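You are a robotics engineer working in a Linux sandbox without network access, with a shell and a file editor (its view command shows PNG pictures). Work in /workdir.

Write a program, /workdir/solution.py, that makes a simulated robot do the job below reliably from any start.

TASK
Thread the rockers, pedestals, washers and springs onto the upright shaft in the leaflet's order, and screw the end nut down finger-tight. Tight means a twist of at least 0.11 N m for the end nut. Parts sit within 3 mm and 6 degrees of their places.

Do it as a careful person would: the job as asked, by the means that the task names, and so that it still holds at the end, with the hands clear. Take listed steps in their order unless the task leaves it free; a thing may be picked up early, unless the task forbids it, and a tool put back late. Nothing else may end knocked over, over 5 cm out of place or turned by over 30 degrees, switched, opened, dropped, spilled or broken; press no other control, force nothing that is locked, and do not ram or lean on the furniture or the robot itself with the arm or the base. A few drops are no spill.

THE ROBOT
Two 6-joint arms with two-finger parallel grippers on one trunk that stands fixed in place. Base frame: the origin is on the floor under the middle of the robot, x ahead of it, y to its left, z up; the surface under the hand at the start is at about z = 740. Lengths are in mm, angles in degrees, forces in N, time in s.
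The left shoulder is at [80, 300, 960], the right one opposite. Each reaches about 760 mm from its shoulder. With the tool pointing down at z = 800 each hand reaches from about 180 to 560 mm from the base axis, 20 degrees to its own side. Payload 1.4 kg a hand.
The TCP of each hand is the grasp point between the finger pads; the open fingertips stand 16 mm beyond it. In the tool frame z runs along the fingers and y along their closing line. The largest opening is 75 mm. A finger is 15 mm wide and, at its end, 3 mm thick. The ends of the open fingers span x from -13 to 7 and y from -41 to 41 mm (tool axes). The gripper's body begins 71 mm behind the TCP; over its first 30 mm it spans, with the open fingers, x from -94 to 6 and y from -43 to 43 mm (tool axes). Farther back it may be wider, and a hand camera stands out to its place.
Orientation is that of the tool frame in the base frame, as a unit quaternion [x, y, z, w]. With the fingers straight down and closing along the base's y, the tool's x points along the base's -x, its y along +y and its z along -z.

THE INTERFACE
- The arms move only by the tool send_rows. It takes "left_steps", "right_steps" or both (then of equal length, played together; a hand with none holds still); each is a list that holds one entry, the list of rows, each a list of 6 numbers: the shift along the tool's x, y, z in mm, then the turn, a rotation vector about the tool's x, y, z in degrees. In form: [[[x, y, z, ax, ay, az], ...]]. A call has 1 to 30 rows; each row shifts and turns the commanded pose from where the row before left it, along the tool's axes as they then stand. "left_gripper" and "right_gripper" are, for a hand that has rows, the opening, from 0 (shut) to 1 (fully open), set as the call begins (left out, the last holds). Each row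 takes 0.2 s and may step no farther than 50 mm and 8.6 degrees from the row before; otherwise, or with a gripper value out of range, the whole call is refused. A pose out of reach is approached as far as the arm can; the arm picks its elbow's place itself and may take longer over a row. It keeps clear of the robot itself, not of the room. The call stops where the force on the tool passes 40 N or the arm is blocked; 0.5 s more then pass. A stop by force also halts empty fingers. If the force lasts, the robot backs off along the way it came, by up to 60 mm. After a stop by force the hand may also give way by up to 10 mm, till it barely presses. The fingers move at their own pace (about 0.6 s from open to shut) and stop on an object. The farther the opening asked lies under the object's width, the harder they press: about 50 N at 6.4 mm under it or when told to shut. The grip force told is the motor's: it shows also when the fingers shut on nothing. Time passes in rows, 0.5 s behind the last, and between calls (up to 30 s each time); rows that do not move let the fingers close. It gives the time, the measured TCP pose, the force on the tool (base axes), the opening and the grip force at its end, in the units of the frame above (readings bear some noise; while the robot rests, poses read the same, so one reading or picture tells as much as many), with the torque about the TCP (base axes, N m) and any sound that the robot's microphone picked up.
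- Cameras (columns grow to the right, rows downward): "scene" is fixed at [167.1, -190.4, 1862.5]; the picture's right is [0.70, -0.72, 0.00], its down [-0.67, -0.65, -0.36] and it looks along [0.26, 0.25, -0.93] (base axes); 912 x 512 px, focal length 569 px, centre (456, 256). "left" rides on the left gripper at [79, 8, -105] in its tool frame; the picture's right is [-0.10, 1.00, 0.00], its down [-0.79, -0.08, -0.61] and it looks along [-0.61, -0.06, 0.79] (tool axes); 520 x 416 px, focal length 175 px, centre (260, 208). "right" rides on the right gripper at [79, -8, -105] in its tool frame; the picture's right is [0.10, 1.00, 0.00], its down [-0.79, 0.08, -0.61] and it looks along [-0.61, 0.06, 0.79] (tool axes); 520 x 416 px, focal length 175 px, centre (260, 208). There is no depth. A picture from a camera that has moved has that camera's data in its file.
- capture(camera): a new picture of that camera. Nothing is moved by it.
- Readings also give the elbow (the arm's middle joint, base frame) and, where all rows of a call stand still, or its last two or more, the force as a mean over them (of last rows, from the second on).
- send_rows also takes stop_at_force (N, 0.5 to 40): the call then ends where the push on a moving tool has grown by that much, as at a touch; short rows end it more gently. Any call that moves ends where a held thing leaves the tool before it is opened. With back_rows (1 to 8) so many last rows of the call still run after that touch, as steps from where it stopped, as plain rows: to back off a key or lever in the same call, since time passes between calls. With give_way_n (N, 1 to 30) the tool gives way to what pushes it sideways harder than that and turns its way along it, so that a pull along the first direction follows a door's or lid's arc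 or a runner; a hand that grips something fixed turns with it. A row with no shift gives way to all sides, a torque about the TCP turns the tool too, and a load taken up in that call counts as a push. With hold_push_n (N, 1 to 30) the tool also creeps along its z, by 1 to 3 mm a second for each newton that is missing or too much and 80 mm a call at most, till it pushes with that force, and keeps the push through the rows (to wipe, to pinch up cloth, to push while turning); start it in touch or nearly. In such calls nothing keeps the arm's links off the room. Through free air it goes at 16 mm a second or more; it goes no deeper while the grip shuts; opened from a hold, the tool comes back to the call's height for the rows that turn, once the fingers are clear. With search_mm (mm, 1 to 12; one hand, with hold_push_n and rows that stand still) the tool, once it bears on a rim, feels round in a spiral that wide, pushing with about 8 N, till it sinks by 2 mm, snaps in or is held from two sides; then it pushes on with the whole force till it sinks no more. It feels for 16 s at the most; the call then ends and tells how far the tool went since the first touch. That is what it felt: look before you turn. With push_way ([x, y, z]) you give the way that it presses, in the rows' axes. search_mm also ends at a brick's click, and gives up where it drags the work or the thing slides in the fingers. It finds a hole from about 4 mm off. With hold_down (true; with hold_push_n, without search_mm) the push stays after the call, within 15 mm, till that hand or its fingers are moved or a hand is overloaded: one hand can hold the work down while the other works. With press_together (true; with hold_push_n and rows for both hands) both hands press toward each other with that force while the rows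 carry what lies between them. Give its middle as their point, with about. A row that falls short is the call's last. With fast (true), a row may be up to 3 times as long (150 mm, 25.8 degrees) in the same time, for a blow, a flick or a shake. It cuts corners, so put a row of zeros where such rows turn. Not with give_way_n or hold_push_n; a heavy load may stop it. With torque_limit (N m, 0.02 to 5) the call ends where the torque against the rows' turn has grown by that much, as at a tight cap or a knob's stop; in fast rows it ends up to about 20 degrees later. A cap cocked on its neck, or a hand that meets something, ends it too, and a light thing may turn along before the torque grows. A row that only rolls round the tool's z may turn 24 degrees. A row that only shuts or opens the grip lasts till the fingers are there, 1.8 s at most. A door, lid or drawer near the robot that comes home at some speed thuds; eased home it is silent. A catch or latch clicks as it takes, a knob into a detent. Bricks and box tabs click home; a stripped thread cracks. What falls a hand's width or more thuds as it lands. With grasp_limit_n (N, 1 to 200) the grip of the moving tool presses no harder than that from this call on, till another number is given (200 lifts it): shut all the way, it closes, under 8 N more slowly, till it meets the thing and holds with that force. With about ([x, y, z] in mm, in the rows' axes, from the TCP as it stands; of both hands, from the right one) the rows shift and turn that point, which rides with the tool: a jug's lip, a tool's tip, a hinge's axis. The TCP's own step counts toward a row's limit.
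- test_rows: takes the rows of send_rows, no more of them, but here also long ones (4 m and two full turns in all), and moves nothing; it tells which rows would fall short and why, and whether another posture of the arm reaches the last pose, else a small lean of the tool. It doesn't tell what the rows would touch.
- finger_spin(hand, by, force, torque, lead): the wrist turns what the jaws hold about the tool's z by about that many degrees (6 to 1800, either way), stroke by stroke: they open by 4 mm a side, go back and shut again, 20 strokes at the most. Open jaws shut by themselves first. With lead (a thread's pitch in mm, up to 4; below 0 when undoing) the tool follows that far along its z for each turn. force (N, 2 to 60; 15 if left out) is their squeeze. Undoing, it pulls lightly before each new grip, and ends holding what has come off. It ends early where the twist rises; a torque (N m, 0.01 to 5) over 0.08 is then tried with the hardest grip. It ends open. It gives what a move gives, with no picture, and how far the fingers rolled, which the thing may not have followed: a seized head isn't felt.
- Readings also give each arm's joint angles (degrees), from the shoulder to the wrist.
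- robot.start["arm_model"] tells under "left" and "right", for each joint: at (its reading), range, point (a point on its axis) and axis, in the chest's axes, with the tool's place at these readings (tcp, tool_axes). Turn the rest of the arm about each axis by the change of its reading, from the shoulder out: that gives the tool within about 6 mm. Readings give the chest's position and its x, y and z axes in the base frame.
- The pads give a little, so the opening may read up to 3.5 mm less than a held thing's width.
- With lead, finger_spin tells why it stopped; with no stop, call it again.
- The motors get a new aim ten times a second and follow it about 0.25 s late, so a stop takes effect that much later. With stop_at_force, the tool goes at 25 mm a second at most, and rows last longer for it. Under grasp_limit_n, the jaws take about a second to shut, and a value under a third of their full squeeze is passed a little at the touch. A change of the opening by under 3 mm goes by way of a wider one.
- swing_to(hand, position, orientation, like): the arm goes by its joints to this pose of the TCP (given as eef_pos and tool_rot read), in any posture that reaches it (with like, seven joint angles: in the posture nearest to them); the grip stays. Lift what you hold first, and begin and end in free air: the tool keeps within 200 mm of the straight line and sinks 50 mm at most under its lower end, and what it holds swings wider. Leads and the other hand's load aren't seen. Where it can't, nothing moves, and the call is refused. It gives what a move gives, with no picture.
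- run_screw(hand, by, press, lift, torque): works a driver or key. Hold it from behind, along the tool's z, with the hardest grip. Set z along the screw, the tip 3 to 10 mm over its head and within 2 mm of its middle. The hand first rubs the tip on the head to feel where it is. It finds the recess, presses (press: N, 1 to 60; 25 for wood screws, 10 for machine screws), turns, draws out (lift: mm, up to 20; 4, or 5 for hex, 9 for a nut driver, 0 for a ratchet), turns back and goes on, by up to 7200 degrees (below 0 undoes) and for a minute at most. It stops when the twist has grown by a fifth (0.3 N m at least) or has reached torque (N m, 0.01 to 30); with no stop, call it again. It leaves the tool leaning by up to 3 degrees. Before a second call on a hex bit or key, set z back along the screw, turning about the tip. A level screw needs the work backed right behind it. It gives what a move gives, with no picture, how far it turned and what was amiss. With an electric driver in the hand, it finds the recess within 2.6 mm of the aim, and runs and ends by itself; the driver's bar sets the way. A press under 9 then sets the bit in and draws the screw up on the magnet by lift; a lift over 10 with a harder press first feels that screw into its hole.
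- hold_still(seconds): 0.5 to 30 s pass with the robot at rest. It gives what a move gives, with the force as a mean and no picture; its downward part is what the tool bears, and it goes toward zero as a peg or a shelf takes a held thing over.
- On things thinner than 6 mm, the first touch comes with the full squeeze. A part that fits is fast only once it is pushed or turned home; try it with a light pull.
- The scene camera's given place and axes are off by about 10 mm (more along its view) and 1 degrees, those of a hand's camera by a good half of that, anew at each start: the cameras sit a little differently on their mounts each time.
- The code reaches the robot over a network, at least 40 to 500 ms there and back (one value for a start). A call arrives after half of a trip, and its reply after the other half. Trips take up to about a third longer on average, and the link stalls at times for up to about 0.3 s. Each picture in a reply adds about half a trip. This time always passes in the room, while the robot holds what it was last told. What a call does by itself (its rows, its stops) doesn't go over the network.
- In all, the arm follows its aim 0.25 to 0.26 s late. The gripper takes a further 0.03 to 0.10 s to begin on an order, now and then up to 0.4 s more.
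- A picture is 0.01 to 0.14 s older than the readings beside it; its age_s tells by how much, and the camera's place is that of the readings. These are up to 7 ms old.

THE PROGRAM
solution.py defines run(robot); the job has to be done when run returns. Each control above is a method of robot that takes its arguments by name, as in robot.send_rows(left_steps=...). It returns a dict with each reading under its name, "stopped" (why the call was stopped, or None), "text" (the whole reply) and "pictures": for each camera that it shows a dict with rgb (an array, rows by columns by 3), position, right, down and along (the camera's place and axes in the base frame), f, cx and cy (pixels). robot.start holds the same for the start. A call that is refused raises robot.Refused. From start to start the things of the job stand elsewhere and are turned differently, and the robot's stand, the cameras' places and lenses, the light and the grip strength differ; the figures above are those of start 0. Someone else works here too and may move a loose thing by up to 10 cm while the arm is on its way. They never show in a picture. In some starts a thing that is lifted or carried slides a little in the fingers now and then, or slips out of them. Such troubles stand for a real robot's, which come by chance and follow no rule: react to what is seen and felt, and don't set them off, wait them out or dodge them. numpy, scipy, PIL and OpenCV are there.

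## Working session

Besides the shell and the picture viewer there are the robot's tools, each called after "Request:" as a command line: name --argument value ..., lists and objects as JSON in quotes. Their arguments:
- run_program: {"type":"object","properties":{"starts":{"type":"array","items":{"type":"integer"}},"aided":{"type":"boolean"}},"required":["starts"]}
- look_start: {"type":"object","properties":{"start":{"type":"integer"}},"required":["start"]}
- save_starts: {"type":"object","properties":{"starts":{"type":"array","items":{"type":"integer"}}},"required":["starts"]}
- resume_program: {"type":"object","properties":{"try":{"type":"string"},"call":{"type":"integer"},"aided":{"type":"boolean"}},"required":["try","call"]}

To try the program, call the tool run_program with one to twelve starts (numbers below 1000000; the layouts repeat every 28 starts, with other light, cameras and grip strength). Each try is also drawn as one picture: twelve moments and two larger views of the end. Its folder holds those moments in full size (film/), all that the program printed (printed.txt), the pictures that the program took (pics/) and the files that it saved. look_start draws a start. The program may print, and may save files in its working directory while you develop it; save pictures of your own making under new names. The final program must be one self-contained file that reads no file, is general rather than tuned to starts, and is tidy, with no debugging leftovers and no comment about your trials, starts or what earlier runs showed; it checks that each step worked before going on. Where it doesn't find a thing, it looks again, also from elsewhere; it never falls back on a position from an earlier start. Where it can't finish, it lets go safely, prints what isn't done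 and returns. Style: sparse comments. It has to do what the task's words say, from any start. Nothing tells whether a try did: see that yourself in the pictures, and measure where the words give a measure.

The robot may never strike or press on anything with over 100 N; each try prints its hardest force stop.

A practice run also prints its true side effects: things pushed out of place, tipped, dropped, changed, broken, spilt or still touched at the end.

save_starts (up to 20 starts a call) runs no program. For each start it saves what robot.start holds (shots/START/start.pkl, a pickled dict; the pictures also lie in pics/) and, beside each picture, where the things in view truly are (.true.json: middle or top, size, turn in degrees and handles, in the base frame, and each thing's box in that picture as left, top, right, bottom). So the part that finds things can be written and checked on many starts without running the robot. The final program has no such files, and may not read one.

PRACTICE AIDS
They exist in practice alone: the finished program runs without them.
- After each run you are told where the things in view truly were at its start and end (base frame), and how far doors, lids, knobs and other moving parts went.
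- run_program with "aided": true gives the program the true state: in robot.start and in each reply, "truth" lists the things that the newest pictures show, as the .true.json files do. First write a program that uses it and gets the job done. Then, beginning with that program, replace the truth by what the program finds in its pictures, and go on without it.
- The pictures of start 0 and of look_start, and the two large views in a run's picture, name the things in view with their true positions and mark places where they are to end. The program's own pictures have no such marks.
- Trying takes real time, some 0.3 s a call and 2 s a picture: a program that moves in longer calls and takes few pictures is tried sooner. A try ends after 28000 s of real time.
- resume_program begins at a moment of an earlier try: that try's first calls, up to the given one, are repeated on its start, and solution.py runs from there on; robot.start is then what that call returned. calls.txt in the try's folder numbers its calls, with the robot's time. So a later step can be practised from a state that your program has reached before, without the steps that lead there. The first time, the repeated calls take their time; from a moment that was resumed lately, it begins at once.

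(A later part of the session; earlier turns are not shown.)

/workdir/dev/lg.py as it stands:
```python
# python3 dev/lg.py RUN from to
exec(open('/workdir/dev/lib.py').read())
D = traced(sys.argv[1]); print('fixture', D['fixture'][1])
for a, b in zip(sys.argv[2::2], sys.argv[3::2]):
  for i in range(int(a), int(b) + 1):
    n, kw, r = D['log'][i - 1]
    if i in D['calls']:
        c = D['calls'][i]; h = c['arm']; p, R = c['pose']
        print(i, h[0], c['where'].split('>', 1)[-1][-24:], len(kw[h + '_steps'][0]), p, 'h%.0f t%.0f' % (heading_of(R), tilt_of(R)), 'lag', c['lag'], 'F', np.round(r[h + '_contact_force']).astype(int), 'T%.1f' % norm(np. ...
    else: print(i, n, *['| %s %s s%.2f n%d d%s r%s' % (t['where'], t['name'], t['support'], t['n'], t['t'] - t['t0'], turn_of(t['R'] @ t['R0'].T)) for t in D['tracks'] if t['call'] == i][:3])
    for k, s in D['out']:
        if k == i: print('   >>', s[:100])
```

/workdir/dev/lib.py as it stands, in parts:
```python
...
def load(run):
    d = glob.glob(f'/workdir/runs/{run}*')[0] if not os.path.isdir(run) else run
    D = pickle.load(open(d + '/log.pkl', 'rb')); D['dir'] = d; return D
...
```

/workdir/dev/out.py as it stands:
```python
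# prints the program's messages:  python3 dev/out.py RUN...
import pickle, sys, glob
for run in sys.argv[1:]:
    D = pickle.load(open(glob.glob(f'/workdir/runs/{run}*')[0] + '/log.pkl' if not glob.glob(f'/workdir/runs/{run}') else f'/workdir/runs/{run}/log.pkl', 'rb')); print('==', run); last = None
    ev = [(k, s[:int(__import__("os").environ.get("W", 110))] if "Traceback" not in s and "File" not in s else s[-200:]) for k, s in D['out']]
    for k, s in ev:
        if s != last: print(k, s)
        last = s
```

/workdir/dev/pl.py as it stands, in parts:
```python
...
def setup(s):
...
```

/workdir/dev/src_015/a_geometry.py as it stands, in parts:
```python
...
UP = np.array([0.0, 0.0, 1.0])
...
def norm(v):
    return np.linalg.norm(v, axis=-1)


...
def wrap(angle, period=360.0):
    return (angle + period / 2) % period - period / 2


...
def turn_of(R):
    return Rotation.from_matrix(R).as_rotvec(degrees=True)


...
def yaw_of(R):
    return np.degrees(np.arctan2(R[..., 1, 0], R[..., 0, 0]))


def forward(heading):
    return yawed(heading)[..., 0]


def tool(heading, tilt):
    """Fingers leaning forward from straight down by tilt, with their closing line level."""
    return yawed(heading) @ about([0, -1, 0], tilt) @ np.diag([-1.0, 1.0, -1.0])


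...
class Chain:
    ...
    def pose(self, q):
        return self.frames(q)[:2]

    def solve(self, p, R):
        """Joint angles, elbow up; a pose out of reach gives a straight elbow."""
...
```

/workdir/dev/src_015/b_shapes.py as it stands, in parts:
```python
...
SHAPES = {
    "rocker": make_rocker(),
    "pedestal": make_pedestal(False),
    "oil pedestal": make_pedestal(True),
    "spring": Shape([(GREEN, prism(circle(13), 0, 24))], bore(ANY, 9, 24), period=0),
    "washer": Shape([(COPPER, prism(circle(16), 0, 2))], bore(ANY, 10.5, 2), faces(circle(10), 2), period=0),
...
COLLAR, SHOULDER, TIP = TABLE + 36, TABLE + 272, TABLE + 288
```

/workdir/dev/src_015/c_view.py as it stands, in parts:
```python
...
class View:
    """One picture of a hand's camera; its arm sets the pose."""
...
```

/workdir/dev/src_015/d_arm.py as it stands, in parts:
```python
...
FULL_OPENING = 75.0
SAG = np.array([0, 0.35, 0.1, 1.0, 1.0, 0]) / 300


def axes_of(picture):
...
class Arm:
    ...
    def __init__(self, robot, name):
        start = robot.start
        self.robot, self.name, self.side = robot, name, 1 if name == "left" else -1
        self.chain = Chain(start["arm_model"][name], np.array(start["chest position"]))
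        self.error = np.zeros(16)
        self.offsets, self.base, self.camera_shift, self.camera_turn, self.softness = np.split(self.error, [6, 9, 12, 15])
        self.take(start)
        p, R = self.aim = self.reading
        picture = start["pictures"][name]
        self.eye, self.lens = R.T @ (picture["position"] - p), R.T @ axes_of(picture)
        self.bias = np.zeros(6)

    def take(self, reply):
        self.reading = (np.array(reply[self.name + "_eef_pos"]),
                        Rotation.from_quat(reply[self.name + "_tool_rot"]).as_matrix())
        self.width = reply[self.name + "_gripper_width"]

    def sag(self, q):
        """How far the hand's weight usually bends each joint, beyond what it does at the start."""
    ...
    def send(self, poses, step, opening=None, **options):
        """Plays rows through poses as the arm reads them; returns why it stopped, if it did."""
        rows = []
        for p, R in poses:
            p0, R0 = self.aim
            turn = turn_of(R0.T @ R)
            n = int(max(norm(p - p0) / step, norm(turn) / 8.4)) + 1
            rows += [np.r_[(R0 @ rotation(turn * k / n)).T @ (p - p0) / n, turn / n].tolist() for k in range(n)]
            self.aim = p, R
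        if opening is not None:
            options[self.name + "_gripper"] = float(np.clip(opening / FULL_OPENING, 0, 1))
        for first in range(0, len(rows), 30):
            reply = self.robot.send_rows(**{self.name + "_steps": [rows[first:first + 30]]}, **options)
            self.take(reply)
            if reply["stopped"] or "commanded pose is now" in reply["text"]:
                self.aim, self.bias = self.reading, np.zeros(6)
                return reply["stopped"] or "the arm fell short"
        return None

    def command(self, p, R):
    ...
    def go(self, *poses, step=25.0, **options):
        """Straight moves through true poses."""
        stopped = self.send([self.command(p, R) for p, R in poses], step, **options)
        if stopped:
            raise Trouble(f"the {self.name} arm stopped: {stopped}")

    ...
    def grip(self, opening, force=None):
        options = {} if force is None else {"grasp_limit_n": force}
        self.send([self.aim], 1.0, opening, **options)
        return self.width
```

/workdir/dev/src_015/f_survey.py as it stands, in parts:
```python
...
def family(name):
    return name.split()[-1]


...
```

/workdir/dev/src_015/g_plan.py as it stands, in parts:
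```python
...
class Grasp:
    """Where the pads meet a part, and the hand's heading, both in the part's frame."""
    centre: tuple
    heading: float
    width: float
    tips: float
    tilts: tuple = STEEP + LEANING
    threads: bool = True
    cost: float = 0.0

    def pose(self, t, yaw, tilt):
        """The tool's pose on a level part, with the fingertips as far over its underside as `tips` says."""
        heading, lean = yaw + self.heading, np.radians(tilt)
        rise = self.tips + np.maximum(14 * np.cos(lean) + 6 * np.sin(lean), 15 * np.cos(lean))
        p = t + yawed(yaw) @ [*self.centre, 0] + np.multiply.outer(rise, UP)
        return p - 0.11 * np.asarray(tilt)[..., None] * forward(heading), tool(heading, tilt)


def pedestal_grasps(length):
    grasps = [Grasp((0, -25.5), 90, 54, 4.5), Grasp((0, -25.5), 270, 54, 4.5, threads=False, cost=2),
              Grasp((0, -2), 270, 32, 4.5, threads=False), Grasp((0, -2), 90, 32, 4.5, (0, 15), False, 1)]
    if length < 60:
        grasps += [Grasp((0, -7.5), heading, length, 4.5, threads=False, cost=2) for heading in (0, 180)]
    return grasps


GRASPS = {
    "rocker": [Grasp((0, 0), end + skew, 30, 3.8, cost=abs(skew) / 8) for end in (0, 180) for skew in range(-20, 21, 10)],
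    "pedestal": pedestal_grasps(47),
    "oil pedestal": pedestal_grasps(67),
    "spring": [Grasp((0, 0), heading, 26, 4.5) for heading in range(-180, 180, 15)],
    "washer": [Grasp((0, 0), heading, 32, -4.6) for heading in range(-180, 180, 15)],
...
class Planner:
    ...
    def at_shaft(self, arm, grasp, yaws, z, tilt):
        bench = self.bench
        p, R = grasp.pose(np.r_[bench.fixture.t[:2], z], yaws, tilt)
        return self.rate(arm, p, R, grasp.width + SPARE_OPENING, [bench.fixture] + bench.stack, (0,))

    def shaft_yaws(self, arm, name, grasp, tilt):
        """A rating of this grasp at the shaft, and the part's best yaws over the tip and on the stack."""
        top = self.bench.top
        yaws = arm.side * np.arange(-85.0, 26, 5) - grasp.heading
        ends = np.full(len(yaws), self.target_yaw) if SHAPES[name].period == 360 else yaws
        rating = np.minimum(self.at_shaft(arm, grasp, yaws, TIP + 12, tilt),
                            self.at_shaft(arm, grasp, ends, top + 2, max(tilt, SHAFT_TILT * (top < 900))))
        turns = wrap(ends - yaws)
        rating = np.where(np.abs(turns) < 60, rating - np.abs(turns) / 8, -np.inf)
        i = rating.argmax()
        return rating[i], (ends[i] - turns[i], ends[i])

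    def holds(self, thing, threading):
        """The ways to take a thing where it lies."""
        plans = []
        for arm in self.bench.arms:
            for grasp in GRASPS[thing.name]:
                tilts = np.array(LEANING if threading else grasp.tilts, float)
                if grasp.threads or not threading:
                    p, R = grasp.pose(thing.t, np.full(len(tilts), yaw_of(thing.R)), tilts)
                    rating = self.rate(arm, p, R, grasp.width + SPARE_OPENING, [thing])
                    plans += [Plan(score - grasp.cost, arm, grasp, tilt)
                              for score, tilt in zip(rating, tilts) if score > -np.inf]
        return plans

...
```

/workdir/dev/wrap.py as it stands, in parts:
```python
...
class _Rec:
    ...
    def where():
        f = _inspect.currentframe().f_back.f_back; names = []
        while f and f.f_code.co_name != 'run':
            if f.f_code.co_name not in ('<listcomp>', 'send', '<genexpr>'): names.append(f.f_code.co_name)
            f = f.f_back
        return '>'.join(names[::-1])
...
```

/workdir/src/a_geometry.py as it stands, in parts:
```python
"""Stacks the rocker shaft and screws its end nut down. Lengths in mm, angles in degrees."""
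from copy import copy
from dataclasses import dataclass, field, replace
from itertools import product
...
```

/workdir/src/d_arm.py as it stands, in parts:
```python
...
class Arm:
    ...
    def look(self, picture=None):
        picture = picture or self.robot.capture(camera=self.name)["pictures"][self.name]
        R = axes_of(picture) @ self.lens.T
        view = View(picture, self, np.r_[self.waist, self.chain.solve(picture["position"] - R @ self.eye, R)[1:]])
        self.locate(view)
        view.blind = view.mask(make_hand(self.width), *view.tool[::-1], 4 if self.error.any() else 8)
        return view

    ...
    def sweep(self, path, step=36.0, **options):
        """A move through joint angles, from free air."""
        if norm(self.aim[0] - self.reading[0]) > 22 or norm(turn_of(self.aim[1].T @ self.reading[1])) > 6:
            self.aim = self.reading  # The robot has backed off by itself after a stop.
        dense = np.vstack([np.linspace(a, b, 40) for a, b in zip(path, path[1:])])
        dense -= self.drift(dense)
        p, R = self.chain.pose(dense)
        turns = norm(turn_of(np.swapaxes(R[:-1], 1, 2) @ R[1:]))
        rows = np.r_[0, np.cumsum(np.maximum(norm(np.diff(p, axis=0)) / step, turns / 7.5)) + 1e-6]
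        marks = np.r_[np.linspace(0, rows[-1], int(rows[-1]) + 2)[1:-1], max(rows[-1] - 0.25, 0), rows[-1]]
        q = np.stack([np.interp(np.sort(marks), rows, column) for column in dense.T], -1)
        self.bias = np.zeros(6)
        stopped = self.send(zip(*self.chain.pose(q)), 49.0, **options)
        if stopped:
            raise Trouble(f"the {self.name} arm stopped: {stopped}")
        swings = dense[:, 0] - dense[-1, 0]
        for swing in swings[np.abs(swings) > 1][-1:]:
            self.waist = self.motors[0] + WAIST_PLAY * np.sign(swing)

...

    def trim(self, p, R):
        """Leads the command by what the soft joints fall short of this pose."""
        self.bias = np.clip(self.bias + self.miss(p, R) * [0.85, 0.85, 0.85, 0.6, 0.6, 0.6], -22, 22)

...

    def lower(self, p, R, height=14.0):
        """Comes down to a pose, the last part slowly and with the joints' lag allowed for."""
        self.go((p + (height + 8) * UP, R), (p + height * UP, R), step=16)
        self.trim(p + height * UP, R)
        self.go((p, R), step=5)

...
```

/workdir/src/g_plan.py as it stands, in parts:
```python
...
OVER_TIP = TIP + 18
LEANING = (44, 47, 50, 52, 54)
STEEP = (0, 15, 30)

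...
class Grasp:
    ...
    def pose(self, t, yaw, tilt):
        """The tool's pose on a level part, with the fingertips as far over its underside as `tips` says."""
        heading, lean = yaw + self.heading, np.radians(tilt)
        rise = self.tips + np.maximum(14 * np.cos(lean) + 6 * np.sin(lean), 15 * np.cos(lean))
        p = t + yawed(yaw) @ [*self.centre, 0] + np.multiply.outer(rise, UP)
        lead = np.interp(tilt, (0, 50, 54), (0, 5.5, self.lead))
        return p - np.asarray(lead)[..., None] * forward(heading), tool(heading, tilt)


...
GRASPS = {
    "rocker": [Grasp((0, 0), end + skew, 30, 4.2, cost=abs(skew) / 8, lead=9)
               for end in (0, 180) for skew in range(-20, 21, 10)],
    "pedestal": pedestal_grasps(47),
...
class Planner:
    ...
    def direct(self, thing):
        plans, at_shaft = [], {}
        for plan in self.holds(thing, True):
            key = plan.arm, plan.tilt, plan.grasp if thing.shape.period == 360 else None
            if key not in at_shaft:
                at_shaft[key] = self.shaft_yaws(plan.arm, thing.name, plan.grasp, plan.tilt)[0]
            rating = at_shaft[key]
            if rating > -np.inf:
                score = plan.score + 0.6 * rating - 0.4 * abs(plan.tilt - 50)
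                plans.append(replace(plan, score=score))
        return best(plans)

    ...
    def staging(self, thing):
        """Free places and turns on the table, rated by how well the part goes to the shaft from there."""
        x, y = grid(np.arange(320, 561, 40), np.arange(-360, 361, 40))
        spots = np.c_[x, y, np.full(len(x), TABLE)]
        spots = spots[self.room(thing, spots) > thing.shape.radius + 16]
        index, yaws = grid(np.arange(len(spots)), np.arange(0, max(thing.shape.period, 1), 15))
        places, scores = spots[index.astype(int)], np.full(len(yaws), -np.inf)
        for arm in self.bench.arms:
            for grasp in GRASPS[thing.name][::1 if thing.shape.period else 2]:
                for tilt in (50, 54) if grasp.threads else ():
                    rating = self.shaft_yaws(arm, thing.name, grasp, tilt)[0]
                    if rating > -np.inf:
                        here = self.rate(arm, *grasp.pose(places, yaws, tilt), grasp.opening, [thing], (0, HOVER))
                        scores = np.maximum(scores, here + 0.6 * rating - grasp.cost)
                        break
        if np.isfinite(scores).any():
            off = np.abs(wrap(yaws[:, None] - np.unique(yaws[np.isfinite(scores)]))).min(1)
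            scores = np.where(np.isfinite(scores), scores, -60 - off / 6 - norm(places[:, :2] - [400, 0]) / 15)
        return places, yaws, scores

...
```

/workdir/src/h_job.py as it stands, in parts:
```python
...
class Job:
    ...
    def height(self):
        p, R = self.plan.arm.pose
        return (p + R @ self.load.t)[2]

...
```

```bash
cd /workdir && export OMP_NUM_THREADS=1 && python3 - <<'E'
import pickle
D = pickle.load(open('/workdir/runs/016_start9/log.pkl','rb'))
print([l for l in D['log'][194][2]['text'].split('\n') if not l.startswith('truth')])
E
python3 dev/lg.py 016_start9 188 203; python3 dev/lg.py 016_start11 60 100
```

```text
['clock: 349.7', 'left_eef_pos: [330.6, 403.9, 931.3]', 'left_tool_rot: [-0.152, 0.981, 0.015, 0.121]', 'left_contact_force: [1.0, 0.2, 0.1]', 'left_mean force: [1.27, 0.37, 0.07]', 'left_wrist_torque: [0.04, 0.0, -0.05]', 'left_gripper_width: 75.3', 'left_gripper_force: 0.0', 'left_joint angles: [-21.1, 1.6, 0.0, 113.4, 51.2, 88.8, -3.3]', 'left_elbow: [82.7, 312.1, 1222.4]', 'right_eef_pos: [514.3, -4.2, 855.7]', 'right_tool_rot: [-0.565, 0.668, 0.321, 0.363]', 'right_contact_force: [2.2, -0.2, 0.7]', 'right_mean force: [2.61, 0.65, -0.25]', 'right_wrist_torque: [-0.01, 0.03, 0.06]', 'right_gripper_width: 45.7', 'right_gripper_force: 0.0', 'right_joint angles: [22.2, 43.4, 0.0, 87.1, 10.3, 43.0, -40.6]', 'right_elbow: [247.8, -224.9, 1152.2]', "right hand out of reach, approached as far as the arm can: row 1 (row 1: the arm can't take that pose from this posture; short by 0.0 mm and 5.0 degrees)", "right joints allow a turn about the tool's z of: [160.0, -70.0]", 'chest position: [-0.1, 0.1, 960.1]', 'chest axes: [[1.0, 0.0, 0.0], [0.0, 1.0, 0.0], [0.0, 0.0, 1.0]]', 'stops so far: 1, the hardest at 40 N']
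fixture [520.7   4.1 740. ]
188 r thread>pass_rim>go 5 [ 519.1   -4.4 1023.6] h80 t54 lag [-1.6  1.4  7.8] F [8 2 3] T0.1 w 30.8 
189 r thread>pass_rim>go 6 [ 517.9   -2.7 1017.4] h80 t55 lag [ -1.2   1.3 -13.2] F [ 2 -1  5] T0.1 w 30.8 
190 r thread>pass_rim>go 24 [518.5  -5.4 997.4] h79 t53 lag [-1.5  3.   7.1] F [-6 -2 -2] T0.1 w 30.8 
191 r thread>seat>go 15 [517.4  -3.8 872.8] h80 t56 lag [-1.2  3.  -6.6] F [ 0 -3  3] T0.3 w 30.8 
192 r thread>seat>go 6 [517.7  -4.3 855. ] h81 t55 lag [ -0.1   2.6 -14.5] F [-6 -5  4] T0.5 w 30.8 
193 r thread>seat>settle>go 2 [518.6  -4.2 849. ] h80 t56 lag [  0.4   1.7 -17.2] F [-1 -5  4] T0.6 w 30.8 
194 r thread>seat>settle>go 1 [518.2  -4.8 846.4] h80 t55 lag [  1.1   1.5 -18. ] F [-8 -8  5] T1.3 w 30.8 
195 r thread>seat>release>grip 1 [517.2  -4.2 849.1] h81 t56 lag [  1.8   1.6 -20.8] F [2 0 1] T0.1 w 45.7 
196 r seat>release>withdraw>go 7 [512.8 -58.9 855.2] h82 t58 lag [-4.1  2.6 11.5] F [ 2  2 -1] T0.1 w 45.7 
197 capture | learn fixture s0.93 n523 d[-0.1 -0.3  0.3] r[0.2 0.  0.1] | learn spring s0.92 n45 d[-0.9  1.4  0.5] r[ 0.1 -0.1  0.1] | learn rocker s0.78 n333 d[-1.1  1.5 -0.5] r[ 0.2 -0.  -0.4]
   >> washer s0.93 [0.2 0.1 0.7] -129.9
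   >> direct spring [410.  54. 740.] right 15 54.0 -7
198 r >pick>hover>travel>sweep 14 [402.8  47.  835.3] h17 t54 lag [-0.7  3.9 -1.4] F [1 0 0] T0.1 w 39.8 
199 capture | learn fixture s0.89 n299 d[-0.   0.9 -0.3] r[ 0.3  0.  -0.1] | learn spring s0.92 n73 d[ 3.2  2.2 -1.6] r[-0.   0.2  0.6] | learn spring s0.94 n58 d[ 3.5 -1.1 -1.5] r[ 0.2  0.4 -0.1]
200 r fetch>pick>lower>go 5 [403.4  52.  781.1] h17 t53 lag [ 1.7  0.6 -3.5] F [-1 -1  2] T0.1 w 39.8 
201 r fetch>pick>lower>go 4 [404.3  54.7 766. ] h16 t54 lag [ 1.4 -1.  -4.5] F [-1 -2  2] T0.1 w 39.8 
202 capture | pick spring s0.81 n66 d[-0.4 -0.4  1.8] r[ 0.2  0.3 -0. ]
203 r fetch>pick>go 2 [404.   52.8 759.6] h16 t54 lag [ 1.3 -0.7 -3.7] F [ 0 -1  1] T0.1 w 39.8 
fixture [469.4   5.8 740. ]
60 r thread>settle>go 2 [ 470.4   -2.6 1052.1] h86 t56 lag [-1.7  3.  11.4] F [12  4  3] T0.1 w 29.1 
61 r thread>settle>go 1 [ 469.5   -3.1 1051.3] h86 t56 lag [-1.9  3.  11.5] F [ 0  0 -1] T0.1 w 29.1 
62 r thread>pass_rim>go 5 [ 469.3   -3.3 1029.1] h86 t56 lag [-1.9  3.4 12.6] F [-4 -1 -4] T0.1 w 29.1 
63 r thread>pass_rim>go 6 [ 469.5   -1.3 1010. ] h87 t57 lag [-2.7  2.4  4.5] F [6 2 2] T0.1 w 29.1 
64 r thread>seat>go 23 [469.2   0.4 819.1] h92 t57 lag [-2.1  1.4 -0.7] F [-4 -1  0] T0.4 w 29.1 
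65 r thread>seat>go 6 [469.1  -0.2 797.8] h92 t57 lag [-1.4 -1.  -4.8] F [-3  0  1] T0.2 w 29.1 
66 r thread>seat>settle>go 2 [469.8  -1.3 792.5] h92 t57 lag [-1.5 -2.4 -4.4] F [-2  0  0] T0.2 w 29.1 
67 r thread>seat>settle>go 1 [470.2  -1.7 792.8] h92 t57 lag [-0.6 -5.2 -5.5] F [-1 -1 -2] T0.8 w 29.1 
68 r thread>seat>release>grip 1 [467.3  -4.5 789.7] h92 t56 lag [ 1.3 -1.1 -2.2] F [-1 -1  0] T0.1 w 44.2 
69 r seat>release>withdraw>go 6 [467.7 -61.1 817.1] h91 t55 lag [-0.1 -0.6  2.5] F [ 2  1 -3] T0.2 w 44.2 
70 capture | learn fixture s0.89 n408 d[0.3 0.4 0.1] r[ 0.3  0.  -0. ] | learn spring s0.71 n68 d[ 0.4 -0.1 -1.2] r[0.3 0.2 0.3] | learn pedestal s0.84 n541 d[ 0.6  0.8 -0.4] r[0.7 0.1 0. ]
   >> inlet rocker s0.68 [0.3 0.2 1.3] 1.2
   >> direct plain pedestal [551.9 -88.3 740. ] right 90 50.0 -0
71 r >pick>hover>travel>sweep 5 [ 553.4 -115.9  835.1] h96 t50 lag [ 1.1 -2.2 -2. ] F [-7  0  0] T0.1 w 68.5 
72 capture | learn fixture s0.89 n261 d[-0.4 -0.9 -1.3] r[0.2 0.1 0. ] | learn spring s0.82 n42 d[-2.3  0.4 -1. ] r[-0.  -0.2 -0.1] | learn pedestal s0.84 n289 d[-0.7 -0.3 -1.6] r[0.5 0.1 0.3]
73 r fetch>pick>lower>go 5 [ 554.1 -116.4  782.1] h96 t50 lag [-0.  -2.  -5.1] F [0 0 1] T0.1 w 68.5 
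74 r fetch>pick>lower>go 4 [ 554.1 -119.   761.4] h96 t50 lag [ 0.5 -1.8 -2.7] F [-2  0  1] T0.1 w 68.5 
75 capture | pick pedestal s0.89 n242 d[ 0.2 -0.4 -0.1] r[ 0.4  0.4 -0. ]
76 r fetch>pick>go 2 [ 555.  -119.3  755.6] h96 t50 lag [ 0.1 -2.2 -1.7] F [ 1  0 -1] T0.0 w 68.5 
77 r fetch>pick>close_on>grip 1 [ 555.1 -120.3  755.4] h96 t50 lag [ 0.  -1.2 -1.5] F [-2  0  0] T0.1 w 53.5 
78 r fetch>pick>go 4 [ 549.5 -121.6  820.1] h96 t50 lag [5.7 0.1 9.1] F [ 2  0 -3] T0.1 w 53.5 
79 r thread>travel>sweep 19 [ 382.7    3.6 1064.4] h0 t49 lag [1.2 1.4 4.2] F [2 4 2] T0.2 w 53.5 
80 capture | learn fixture s0.87 n306 d[-0.2  0.1  0.8] r[ 0.6 -0.1  0. ] | check_load pedestal s0.92 n195 d[-0.6  0.1  0.2] r[ 0.1 -0.2 -0.5]
81 r thread>go 3 [ 435.8    4.2 1064.5] h1 t49 lag [2.3 2.  4.2] F [-4 -5 -5] T0.1 w 53.5 
82 r thread>go 2 [ 439.1    7.2 1049.2] h1 t49 lag [ 2.2 -0.4  6.9] F [6 8 4] T0.1 w 53.5 
83 r thread>settle>go 1 [ 438.8    5.9 1049. ] h1 t49 lag [ 1.9 -0.1 10. ] F [ 0  1 -2] T0.1 w 53.5 
84 r thread>settle>go 1 [ 438.9    5.9 1051.5] h1 t49 lag [ 2.  -0.6 10.4] F [-6 -6 -6] T0.1 w 53.5 
85 r thread>pass_rim>go 5 [ 438.4    4.5 1033.6] h1 t50 lag [2.4 0.9 7.3] F [5 8 3] T0.1 w 53.5 
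86 r thread>pass_rim>go 6 [ 440.2    4.1 1010.6] h0 t50 lag [0.7 1.4 3.2] F [2 2 1] T0.1 w 53.5 
87 r thread>seat>go 20 [440.2   4.1 836.5] h0 t51 lag [ 2.  -0.1 -0.9] F [0 1 1] T0.1 w 53.5 
88 r thread>seat>go 5 [439.3   4.8 812.4] h1 t50 lag [ 1.8  0.  -0.6] F [-2 -3  1] T0.1 w 53.5 
89 r thread>seat>release>grip 1 [439.4   5.1 812.8] h1 t50 lag [ 1.2  0.4 -1. ] F [-1  0  0] T0.1 w 68.6 
90 r seat>release>withdraw>go 6 [387.3   4.9 846.2] h1 t51 lag [-0.6 -0.9  1.3] F [ 2  4 -2] T0.1 w 68.6 
91 capture | learn fixture s0.92 n407 d[0.9 1.5 0.1] r[ 0.4  0.1 -0.1] | learn spring s0.92 n40 d[ 2.3 -0.9 -2.3] r[ 0.2  0.3 -0.2] | learn rocker s0.59 n124 d[-1.4 -1.3 -1.4] r[ 0.2 -0.1 -0.3]
   >> plain pedestal s0.83 [-0.1  0.1  1.2] -1.3
   >> direct exhaust rocker [319.4 209.4 740. ] right 180 54.0 -10
92 r >pick>hover>travel>sweep 10 [316.8 199.9 832.7] h62 t54 lag [-0.4  0.8 -0.6] F [-4 -8  2] T0.1 w 44.6 
93 capture | learn fixture s0.00 n0 d[0. 0. 0.] r[0. 0. 0.] | learn rocker s0.67 n108 d[-3.2  1.  -1.8] r[ 0.1 -0.   0.3] | learn rocker s0.67 n360 d[-0.6  2.6  0.9] r[ 0.2  0.2 -0.5]
94 r fetch>pick>lower>go 4 [315.  204.  780.3] h63 t54 lag [ 0.3 -0.1 -2.7] F [ 0 -1  2] T0.1 w 44.6 
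95 r fetch>pick>lower>go 4 [315.  205.2 765.5] h63 t54 lag [-0.7 -0.7 -4.1] F [ 0 -1  1] T0.1 w 44.6 
96 capture | pick rocker s0.90 n167 d[-0.7 -3.7  2.2] r[0.3 0.4 0.1]
97 r fetch>pick>go 2 [313.3 202.6 760.9] h63 t54 lag [-1.5 -1.8 -4.7] F [ 3  4 -2] T0.1 w 44.6 
98 r fetch>pick>settle>go 1 [313.  201.5 759.5] h63 t54 lag [-0.2 -2.7 -4. ] F [1 0 1] T0.1 w 44.6 
99 r fetch>pick>close_on>grip 1 [313.2 201.4 759.5] h63 t54 lag [ 0.1 -2.8 -4. ] F [0 0 1] T0.1 w 29.2 
100 r fetch>pick>go 4 [307.1 189.8 816. ] h63 t51 lag [ 4.6  9.2 15.3] F [ 2  3 -3] T0.1 w 29.2 
```

```bash
cd /workdir && export OMP_NUM_THREADS=1 && W=170 python3 dev/out.py 017_start0 017_start11 | grep -v probe; python3 dev/lg.py 016_start11 550 566 | cut -c1-170
```

```text
== 017_start0
66   t=132.8 [] stopped in row 1 (right hand): the force on the tool passed its limit at 41 N (the readings are from after the stop); the commanded pose is now the me
66 trouble 0 the right arm stopped: stopped in row 1 (right hand): the force on the tool passed its limit at 41 N (the readings are from after the stop); the commanded pose 
66 restage inlet rocker [418.  190.9 740. ] left 180 0.0 -9
83 direct inlet rocker [402.  199.6 740. ] right 180 54.0 -11
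102   t=199.0 [] stopped in row 3 (right hand): it sank and bears again, or is held from two sides; the commanded pose is now the measured one
102 search inlet rocker (3, 0) 1010.7 stopped in row 3 (right hand): it sank and bears again, or is held from two sides; the commanded pose is now the measured one ['the righ
112 search inlet rocker (-3, 3) 965.1 None ['the right tool went since the first touch: [0.2, -0.7, -31.8]', 'stops so far: 1, the hardest at 41 N']
130 inlet rocker s0.77 [-0.3 -0.1 -0.2] -5.3
137   t=256.7 [] stopped in row 1 (right hand): the force on the tool passed its limit at 40 N (the readings are from after the stop); the commanded pose is now the me
140 inlet rocker s0.72 [-0.2 -0.   1.7] -0.1
140 direct washer [ 445.5 -304.5  756. ] right 75 54.0 -9
159 search washer (3, 0) 1004.5 None ['the right tool went since the first touch: [-2.5, -5.0, -6.0]', 'stops so far: 2, the hardest at 41 N']
169 search washer (0, -3) 915.2 None ['stops so far: 2, the hardest at 41 N']
179 search washer (-3, 3) 957.8 None ['the right tool went since the first touch: [3.2, 1.2, -52.7]', 'stops so far: 2, the hardest at 41 N']
197 washer s0.78 [-0.3 -0.1  0.4] 100.0
197 drag nut [ 557.4 -188.4  740. ] right -73.76976130123188 20.0 24
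209 drag nut [ 517.3 -118.4  740. ] right 53.5435869593651 20.0 24
221 drag nut [ 494.  -196.3  740. ] right 65.24904168537608 20.0 24
235 drag nut [ 491.4 -273.   740. ] right -88.04230098955188 20.0 21
248 
    first, last = self.planner.shaft_yaws(arm, load.name, plan.grasp, plan.tilt)[1]
                                               ^^^^^^^^^
AttributeError: 'NoneType' object has no attribute 'name'

== 017_start11
61   t=123.9 [] stopped in row 1 (right hand): the force on the tool passed its limit at 40 N (the readings are from after the stop); the commanded pose is now the me
61 trouble 0 the right arm stopped: stopped in row 1 (right hand): the force on the tool passed its limit at 40 N (the readings are from after the stop); the commanded pose 
61 direct inlet rocker [355.9  90.1 740. ] right 180 54.0 -10
81   t=165.6 [] stopped in row 3 (right hand): it sank and bears again, or is held from two sides; the commanded pose is now the measured one
81 search inlet rocker (3, 0) 1002.5 stopped in row 3 (right hand): it sank and bears again, or is held from two sides; the commanded pose is now the measured one ['the righ
91   t=180.9 [] stopped in row 3 (right hand): it sank and bears again, or is held from two sides; the commanded pose is now the measured one
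91 search inlet rocker (-3, 3) 991.3 stopped in row 3 (right hand): it sank and bears again, or is held from two sides; the commanded pose is now the measured one ['the righ
110 inlet rocker s0.75 [0.2 0.  0.9] 2.3
110 direct washer [ 445.6 -302.3  756. ] right 75 54.0 -9
126 search washer (3, 0) 1008.0 None ['the right tool went since the first touch: [-4.2, -4.0, -2.6]', 'stops so far: 1, the hardest at 40 N']
136 search washer (0, -3) 927.3 None ['the right tool went since the first touch: [2.9, -2.1, -83.5]', 'stops so far: 1, the hardest at 40 N']
146 search washer (-3, 3) 951.3 None ['the right tool went since the first touch: [3.0, 2.2, -59.7]', 'stops so far: 1, the hardest at 40 N']
163 washer s0.91 [-0.1 -0.1  0.6] 99.9
163 drag nut [ 324.3 -399.5  740. ] right -131.62184037078163 20.0 24
176 drag nut [ 309.8 -324.8  740. ] right 49.09452591665415 20.0 21
188 drag nut [ 312.5 -402.2  740. ] right -96.97272099357355 20.0 23
201 drag nut [ 296.6 -325.3  740. ] right 34.761320395623045 20.0 21
214 
    first, last = self.planner.shaft_yaws(arm, load.name, plan.grasp, plan.tilt)[1]
                                               ^^^^^^^^^
AttributeError: 'NoneType' object has no attribute 'name'

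fixture [469.4   5.8 740. ]
550 r fetch>pick>go 2 [ 317.2 -403.4  759.5] h52 t50 lag [ 3.1 -0.7 -1.9] F [-1  2  2] T0.1 w 33.4 
551 r fetch>pick>close_on>grip 1 [ 317.3 -403.6  759.9] h52 t50 lag [ 2.6 -1.4 -2.3] F [0 1 1] T0.0 w 18.3 
552 r fetch>pick>go 4 [ 317.6 -402.2  832.6] h52 t50 lag [ 2.1 -3.   0. ] F [ 0  0 -2] T0.1 w 18.3 
553 r thread>travel>sweep 20 [ 465.7  -54.1 1070.8] h85 t50 lag [-1.1 -1.1  0.7] F [-2 -1 -2] T0.1 w 18.3 
554 capture | learn fixture s0.90 n66 d[-0.8  2.  -1. ] r[0.3 0.4 0.3] | check_load nut s0.91 n68 d[-0.8  0.3 -0.2] r[-3.   0.2 -0.3]
555 r thread>go 3 [ 472.4   -1.8 1070.4] h85 t53 lag [-2.1  0.2  1.1] F [-10  -4  -6] T0.1 w 18.3 
556 r thread>go 2 [ 472.2    0.2 1049.7] h85 t52 lag [-4.1 -0.8  6.9] F [5 1 2] T0.1 w 18.3 
557 r thread>settle>go 2 [ 470.6   -0.5 1054.6] h85 t53 lag [-4.7 -0.6  6.8] F [5 1 2] T0.0 w 18.3 
558 r thread>settle>go 1 [ 469.1   -0.4 1056.4] h85 t53 lag [-3.8 -0.9  5.9] F [-6 -3 -5] T0.1 w 18.3 
559 r thread>pass_rim>go 5 [ 469.3   -0.1 1043.9] h85 t54 lag [-4.  -1.1 -3.9] F [3 0 4] T0.1 w 18.3 
560 r thread>go 2 [ 466.6   -1.6 1048.5] h85 t53 lag [-1.4  0.4  1.1] F [-4 -2 -3] T0.1 w 18.3 
561 r thread>release>grip 1 [ 466.9   -0.8 1049.4] h85 t54 lag [-1.7 -0.3  0.1] F [1 0 1] T0.1 w 33.0 
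   >>   t=945.9 ['heard: thud'] 
562 r read>release>withdraw>go 7 [ 457.3  -50.3 1085.9] h86 t54 lag [-0.7 -4.3  4.2] F [-5 -2 -5] T0.1 w 33.0 
   >>   t=948.0 ['heard: thud, thud'] 
563 r travel>sweep 2 [ 464.9  -47.4 1073.5] h85 t55 lag [-1.1 -1.4 -0.3] F [3 2 4] T0.2 w 36.3 
564 r go 3 [ 470.6   -0.1 1072.3] h85 t56 lag [-1.1 -0.7  0.9] F [-9 -4 -6] T0.1 w 36.3 
565 r lower>go 2 [ 472.2    0.9 1055.2] h85 t55 lag [-2.7 -1.7  6.1] F [6 2 3] T0.1 w 36.3 
566 r lower>go 2 [ 469.5    0.5 1049.1] h85 t56 lag [-2.7 -1.8  3.4] F [11  3  4] T0.1 w 36.3 
```

```bash
cd /workdir && cp -r src dev/src_017 && python3 - <<'E'
import re
p='src/d_arm.py'; s=open(p).read()
s=s.replace('''SAG = np.array([0, 0.35, 0.1, 1.0, 1.0, 0]) / 300
''','''SAG = np.array([0, 0.35, 0.1, 1.0, 1.0, 0]) / 300
MOST_BIAS = np.array([9, 9, 18, 4, 4, 4])
''')
s=s.replace('''        self.bias = np.zeros(6)

    def take(self, reply):
        self.reading = (np.array(reply[self.name + "_eef_pos"]),
                        Rotation.from_quat(reply[self.name + "_tool_rot"]).as_matrix())
        self.width = reply[self.name + "_gripper_width"]
        self.motors = self.chain.solve(*self.reading)
''','''        self.bias, self.astray = np.zeros(6), False

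    def take(self, reply):
        self.width = reply[self.name + "_gripper_width"]
        self.read(np.array(reply[self.name + "_eef_pos"]), Rotation.from_quat(reply[self.name + "_tool_rot"]).as_matrix())

    def read(self, p, R):
        self.reading, self.motors = (p, R), self.chain.solve(p, R)
''')
s=s.replace('''        view = View(picture, self, np.r_[self.waist, self.chain.solve(picture["position"] - R @ self.eye, R)[1:]])
''','''        self.read(picture["position"] - R @ self.eye, R)
        view = View(picture, self, np.r_[self.waist, self.motors[1:]])
''')
s=s.replace('''            if reply["stopped"] or "commanded pose is now" in reply["text"]:
                self.aim, self.bias = self.reading, np.zeros(6)
                return reply["stopped"] or "the arm fell short"
        return None
''','''            if reply["stopped"] or "out of reach" in reply["text"]:
                short = norm(self.aim[0] - self.reading[0]) > 25
                self.aim, self.bias, self.astray = self.reading, np.zeros(6), True
                return reply["stopped"] or ("it fell short" if short else None)
        return None

    def anchor(self):
        """Makes the commanded pose known again, which a stop or a row out of reach leaves in doubt."""
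        self.take(self.robot.hold_still(seconds=0.5))
        p, R = self.aim = self.reading
        self.astray = False
        with suppress(self.robot.Refused):
            self.take(self.robot.swing_to(hand=self.name, position=p.tolist(), like=np.insert(self.motors, 2, 0).tolist(),
                                          orientation=Rotation.from_matrix(R).as_quat().tolist()))
''')
s=s.replace('''        if norm(self.aim[0] - self.reading[0]) > 22 or norm(turn_of(self.aim[1].T @ self.reading[1])) > 6:
            self.aim = self.reading  # The robot has backed off by itself after a stop.
''','''        if self.astray:
            self.anchor()
''')
a=s.index('    def trim(self'); b=s.index('    def lower(self')
s=s[:a]+'''    def trim(self, p, R, axes=(1, 1, 1)):
        """Leads the command by what the soft joints fall short of this pose."""
        gain = np.r_[0.85 * np.array(axes), 0.6, 0.6, 0.6]
        self.bias = np.clip(self.bias + gain * self.miss(p, R), -MOST_BIAS, MOST_BIAS)

    def settle(self, p, R, within, tries=3):
        """Creeps up to a pose; an axis with an infinite tolerance is left alone."""
        for _ in range(tries):
            miss = self.miss(p, R)
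            if (np.abs(miss[:3]) < within).all() and norm(miss[3:]) < 1.2:
                break
            self.trim(p, R, np.isfinite(within))
            self.go((p, R), step=5)

'''+s[b:]
s+='''
    def let_go(self, opening):
        """Eases the joints first, so that the hand doesn't spring aside as it opens."""
        self.bias = np.zeros(6)
        self.send([self.reading], 8.0)
        self.grip(opening, 200)
'''
open(p,'w').write(s)
p='src/a_geometry.py'; s=open(p).read()
s=s.replace('from copy import copy\n','from contextlib import suppress\nfrom copy import copy\n')
open(p,'w').write(s)

p='src/g_plan.py'; s=open(p).read()
s=s.replace('''LEANING = (44, 47, 50, 52, 54)
''','''PIVOT_HEIGHT = SHOULDER - 34
LEANING = (40, 44, 48, 50, 52, 56)
''')
s=s.replace('''    cost: float = 0.0
    lead: float = 5.5
''','''    cost: float = 0.0
''')
a=s.index('        lead = np.interp('); b=s.index('def pedestal_grasps')
s=s[:a]+'''        return p - 0.11 * np.asarray(tilt)[..., None] * forward(heading), tool(heading, tilt)

    def clearing_tilt(self, z, tilt):
        """The least tilt from this one on that keeps the gripper's body off the shaft, with the part at this height."""
        tilts = np.arange(tilt, 70, 0.5)
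        p, R = self.pose(z * UP, np.full(len(tilts), -self.heading), tilts)
        face = p[:, None] + np.linspace([0, 0, -64.5], [-94, 0, -64.5], 20) @ np.swapaxes(R, 1, 2)
        return tilts[((face[..., 0] < -15.5) | (face[..., 2] > TIP + 12)).all(1).argmax()]


'''+s[b:]
s=s.replace('''Grasp((0, 0), end + skew, 30, 4.2, cost=abs(skew) / 8, lead=9)
               for end in (0, 180) for skew in range(-20, 21, 10)]''','''Grasp((0, 0), end + skew, 30, 4.8, cost=abs(skew) / 8) for end in (0, 180) for skew in range(-20, 21, 10)]''')
s=s.replace(', lead=9','')
a=s.index('    def shaft_yaws'); b=s.index('    def holds')
s=s[:a]+'''    def shaft_yaws(self, arm, name, grasp, tilt):
        """A rating of this grasp at the shaft, and the part's best yaws over the tip and on the stack."""
        top, low = self.bench.top, self.turning_height
        yaws = arm.side * np.arange(-85.0, 26, 5) - grasp.heading
        ends = np.full(len(yaws), self.target_yaw) if SHAPES[name].period == 360 else yaws
        turns, steep = wrap(ends - yaws), grasp.clearing_tilt(top, tilt)
        if name == "nut":
            stages = [(yaws, OVER_TIP, tilt), (yaws, SHOULDER, tilt)]
        else:
            stages = [(yaws, OVER_TIP, tilt), (yaws, max(low, PIVOT_HEIGHT), tilt), (yaws, low, steep),
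                      (ends - turns / 2, low, steep), (ends, low + 10, steep), (ends, top, steep)]
        rating = np.min([self.at_shaft(arm, grasp, *stage) for stage in stages], 0)
        # Only a round part can pivot between the pads.
        usable = (np.abs(turns) < 60) & (steep == tilt or family(name) != "pedestal")
        rating = np.where(usable, rating - np.abs(turns) / 8, -np.inf)
        i = rating.argmax()
        return rating[i], (ends[i] - turns[i], ends[i])

'''+s[b:]
s=s.replace("0.4 * abs(plan.tilt - 50)","0.3 * abs(plan.tilt - 54)")
s=s.replace("for tilt in (50, 54) if grasp.threads else ():","for tilt in (48, 52) if grasp.threads else ():")
open(p,'w').write(s)
E
export OMP_NUM_THREADS=1; python3 - <<'E'
exec(open('/workdir/dev/lib.py').read())
for n in ('rocker','pedestal','spring','washer'):
    g=GRASPS[n][0]; print(n,[ (z,[g.clearing_tilt(z,t) for t in (40,48,52)]) for z in (776,902,920,946,966,988)])
E
(python3 dev/pl.py "range(0,28,2)" > /tmp/p0.txt & python3 dev/pl.py "range(1,28,2)" > /tmp/p1.txt; wait; cat /tmp/p0.txt /tmp/p1.txt)
```

```text
rocker [(776, [np.float64(60.5), np.float64(60.5), np.float64(60.5)]), (902, [np.float64(60.5), np.float64(60.5), np.float64(60.5)]), (920, [np.float64(56.5), np.float64(56.5), np.float64(56.5)]), (946, [np.float64(40.0), np.float64(48.0), np.float64(52.0)]), (966, [np.float64(40.0), np.float64(48.0), np.float64(52.0)]), (988, [np.float64(40.0), np.float64(48.0), np.float64(52.0)])]
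pedestal [(776, [np.float64(48.0), np.float64(48.0), np.float64(52.0)]), (902, [np.float64(48.0), np.float64(48.0), np.float64(52.0)]), (920, [np.float64(43.0), np.float64(48.0), np.float64(52.0)]), (946, [np.float64(40.0), np.float64(48.0), np.float64(52.0)]), (966, [np.float64(40.0), np.float64(48.0), np.float64(52.0)]), (988, [np.float64(40.0), np.float64(48.0), np.float64(52.0)])]
spring [(776, [np.float64(60.5), np.float64(60.5), np.float64(60.5)]), (902, [np.float64(60.5), np.float64(60.5), np.float64(60.5)]), (920, [np.float64(55.0), np.float64(55.0), np.float64(55.0)]), (946, [np.float64(40.0), np.float64(48.0), np.float64(52.0)]), (966, [np.float64(40.0), np.float64(48.0), np.float64(52.0)]), (988, [np.float64(40.0), np.float64(48.0), np.float64(52.0)])]
washer [(776, [np.float64(60.5), np.float64(60.5), np.float64(60.5)]), (902, [np.float64(60.5), np.float64(60.5), np.float64(60.5)]), (920, [np.float64(59.0), np.float64(59.0), np.float64(59.0)]), (946, [np.float64(47.5), np.float64(48.0), np.float64(52.0)]), (966, [np.float64(40.0), np.float64(48.0), np.float64(52.0)]), (988, [np.float64(40.0), np.float64(48.0), np.float64(52.0)])]
0 l4>L4 r3>R1 L1 R8 R1 R8 l1>L1 d-21>d-24>d-24>r2>L1 R6 R8 R1 R8 l3>L1 l7>L1 l1>L1 R8 t20
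2 L9 r0>L2 L1 L8 R1 R8 l2>L2 r0>L2 L2 L8 R2 R8 l2>L1 r3>L2 L3 R8 t13
4 L3 r0>L1 L6 R8 R1 R8 L6 l0>R1 L13 R8 R1 R8 L2 d-22>L3 l3>L3 R8 t10
6 L2 L1 L4 R8 L1 R8 L13 l2>L1 L2 R8 L1 R8 l12>L4 d-22>L9 l2>L2 R8 t12
8 L4 r0>R1 L3 R8 R1 R8 R3 d-24>d-24>r2>L1 L3 R8 L1 R8 l1>R1 r3>L1 L1 R8 t11
10 L2 R1 R4 L8 L1 R8 L3 d-24>r3>L1 l2>L2 R8 L1 R8 L4 r3>R2 r5>L1 R8 t14
12 l4>R5 R2 L1 R8 L1 R8 L1 d-24>r2>L1 L3 R8 L1 R8 L3 r2>R1 L5 L8 t12
14 L4 r0>L1 l1>L1 R8 R1 R8 L1 d-24>R1 l2>L2 R8 R2 R8 L2 L1 d-21>l4>R1 R8 t14
16 l5>L4 r3>R1 L4 R8 L1 R8 l2>L2 L1 l2>L2 R8 L1 R8 d-11>R3 r5>L1 l5>L3 R8 t14
18 L3 r3>L1 L2 L8 L1 L8 R15 d-21>d-24>d-24>l1>L1 L4 R8 L2 R8 l2>L2 r3>L1 l2>L2 L8 t12
20 L6 R3 L2 L8 L1 R8 l3>L2 l1>L1 R3 R8 R1 L8 r9>L2 R15 l3>L3 R8 t10
22 L12 R8 L4 R8 R1 R8 r1>L1 L10 l1>L1 R8 R1 R8 l1>L1 l0>L1 l2>L2 R8 t18
24 L7 r0>R1 L7 R8 R1 R8 L7 R2 l2>R2 R8 R1 R8 d-21>R7 r5>R1 l2>R2 R8 t12
26 L6 r6>L3 L1 L8 R1 L8 l1>L1 r0>R1 R3 R8 L1 R8 d-24>l1>L1 r6>R1 r1>L1 R8 t12
1 R4 r4>L1 L4 R8 R1 R8 L3 r0>L1 R9 R8 L1 L8 l4>R1 r12>R1 d-17>l1>R2 R8 t11
3 L4 R1 L4 R8 R1 R8 R4 d-17>d-21>d-11>d-11>d-11> L8 R8 L1 R8 l5>R5 r1>L1 d-24>d-24>d-24>d-24>d-24> R8 t15
5 R7 r0>R1 R3 R8 R1 R8 l4>R3 r14>L6 R16 R8 R1 R8 l5>R4 R4 l7>R6 R8 t12
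7 R5 r0>R1 L4 R8 L1 R8 R3 r1>R1 L4 R8 L1 R8 l2>L1 FAIL L7 R8 t12
9 L2 r3>R1 L2 R8 L1 R8 l2>L4 l0>R1 R2 R8 R1 R8 l4>L3 r5>R1 l3>L3 R8 t17
11 R4 R1 R1 R8 R1 R8 L4 r0>R1 L4 R8 L1 L8 l1>R2 R4 l1>L1 R8 t16
13 L2 L1 l2>L2 R8 L11 R8 L2 R3 l2>L2 R8 r2>L1 R8 l3>L2 r2>L2 d-24>l4>L2 R8 t16
15 L2 R1 l1>L1 R8 L1 R8 L3 L10 l1>L1 R8 R1 R8 L1 l0>R1 r5>L1 R8 t13
17 l3>L3 R3 L2 R8 L1 R8 l4>L2 FAIL L5 R8 L1 R8 d-24>r2>L2 r3>L1 l3>L2 R8 t14
19 L4 R1 L3 R8 L1 R8 L3 L1 R3 L8 R1 R8 l4>L3 r0>L1 l4>L3 R8 t11
21 l4>L3 r0>R1 L1 R8 R1 R8 l1>R2 R1 L2 R8 R1 R8 l1>R1 d-24>d-24>R6 l1>R1 R8 t21
23 L2 r0>L1 L6 L8 L1 R8 R1 r5>L1 l1>L1 R8 R1 R8 L1 r0>R1 l1>L1 R8 t12
25 L7 l3>L1 L4 R8 L1 R8 l2>L2 d-24>r5>L1 L5 R8 r1>L1 R8 r2>L3 r11>L3 l2>L2 R8 t15
27 L7 R1 L4 R8 R1 R8 L4 r10>L3 l6>R4 R8 L1 R8 L5 FAIL d-24>d-23>d-24>d-23>d-24> R8 t16
```

```bash
cd /workdir && export OMP_NUM_THREADS=1; python3 - <<'E'
__name__='x'
exec(open('/workdir/dev/pl.py').read())
for s in (3,7,17,27,0,8,18,21):
    b=setup(s); print(s,'fix',b.fixture.t[:2],[(x.kind[:5],*x.t[:2].round().astype(int).tolist(),int(yaw_of(x.R))) for x in b.things if x.t[0]>640 or abs(x.t[1])>430])
E
cat > /tmp/v.py <<'E'
import cv2,numpy as np
ims=[cv2.imread(f'/workdir/shots/{s}/pics/000_scene.png')[0:512,250:912] for s in (3,7,17,27)]
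cv2.imwrite('/tmp/a.png',np.vstack([np.hstack(ims[:2]),np.hstack(ims[2:])]))
E
ls shots/3/pics; rm -f /tmp/a.png; python3 /tmp/v.py
```

```text
000_left.json
000_left.png
000_left.true.json
000_right.json
000_right.png
000_right.true.json
000_scene.json
000_scene.png
000_scene.true.jsonTraceback (most recent call last):
  File "<stdin>", line 2, in <module>
  File "<string>", line 1, in <module>
  File "<string>", line 2, in <module>
  File "/workdir/src/c_view.py", line 13, in <module>
    @dataclass(eq=False)
     ~~~~~~~~~^^^^^^^^^^
    return _process_class(cls, init, repr, eq, order, unsafe_hash,
                          frozen, match_args, kw_only, slots,
                          weakref_slot)
    and _is_type(type, cls, dataclasses, dataclasses.KW_ONLY,
        ~~~~~~~~^^^^^^^^^^^^^^^^^^^^^^^^^^^^^^^^^^^^^^^^^^^^^
                 _is_kw_only))):
                 ^^^^^^^^^^^^
    ns = sys.modules.get(cls.__module__).__dict__
         ^^^^^^^^^^^^^^^^^^^^^^^^^^^^^^^^^^^^^^^^
AttributeError: 'NoneType' object has no attribute '__dict__'. Did you mean: '__dir__'?
```

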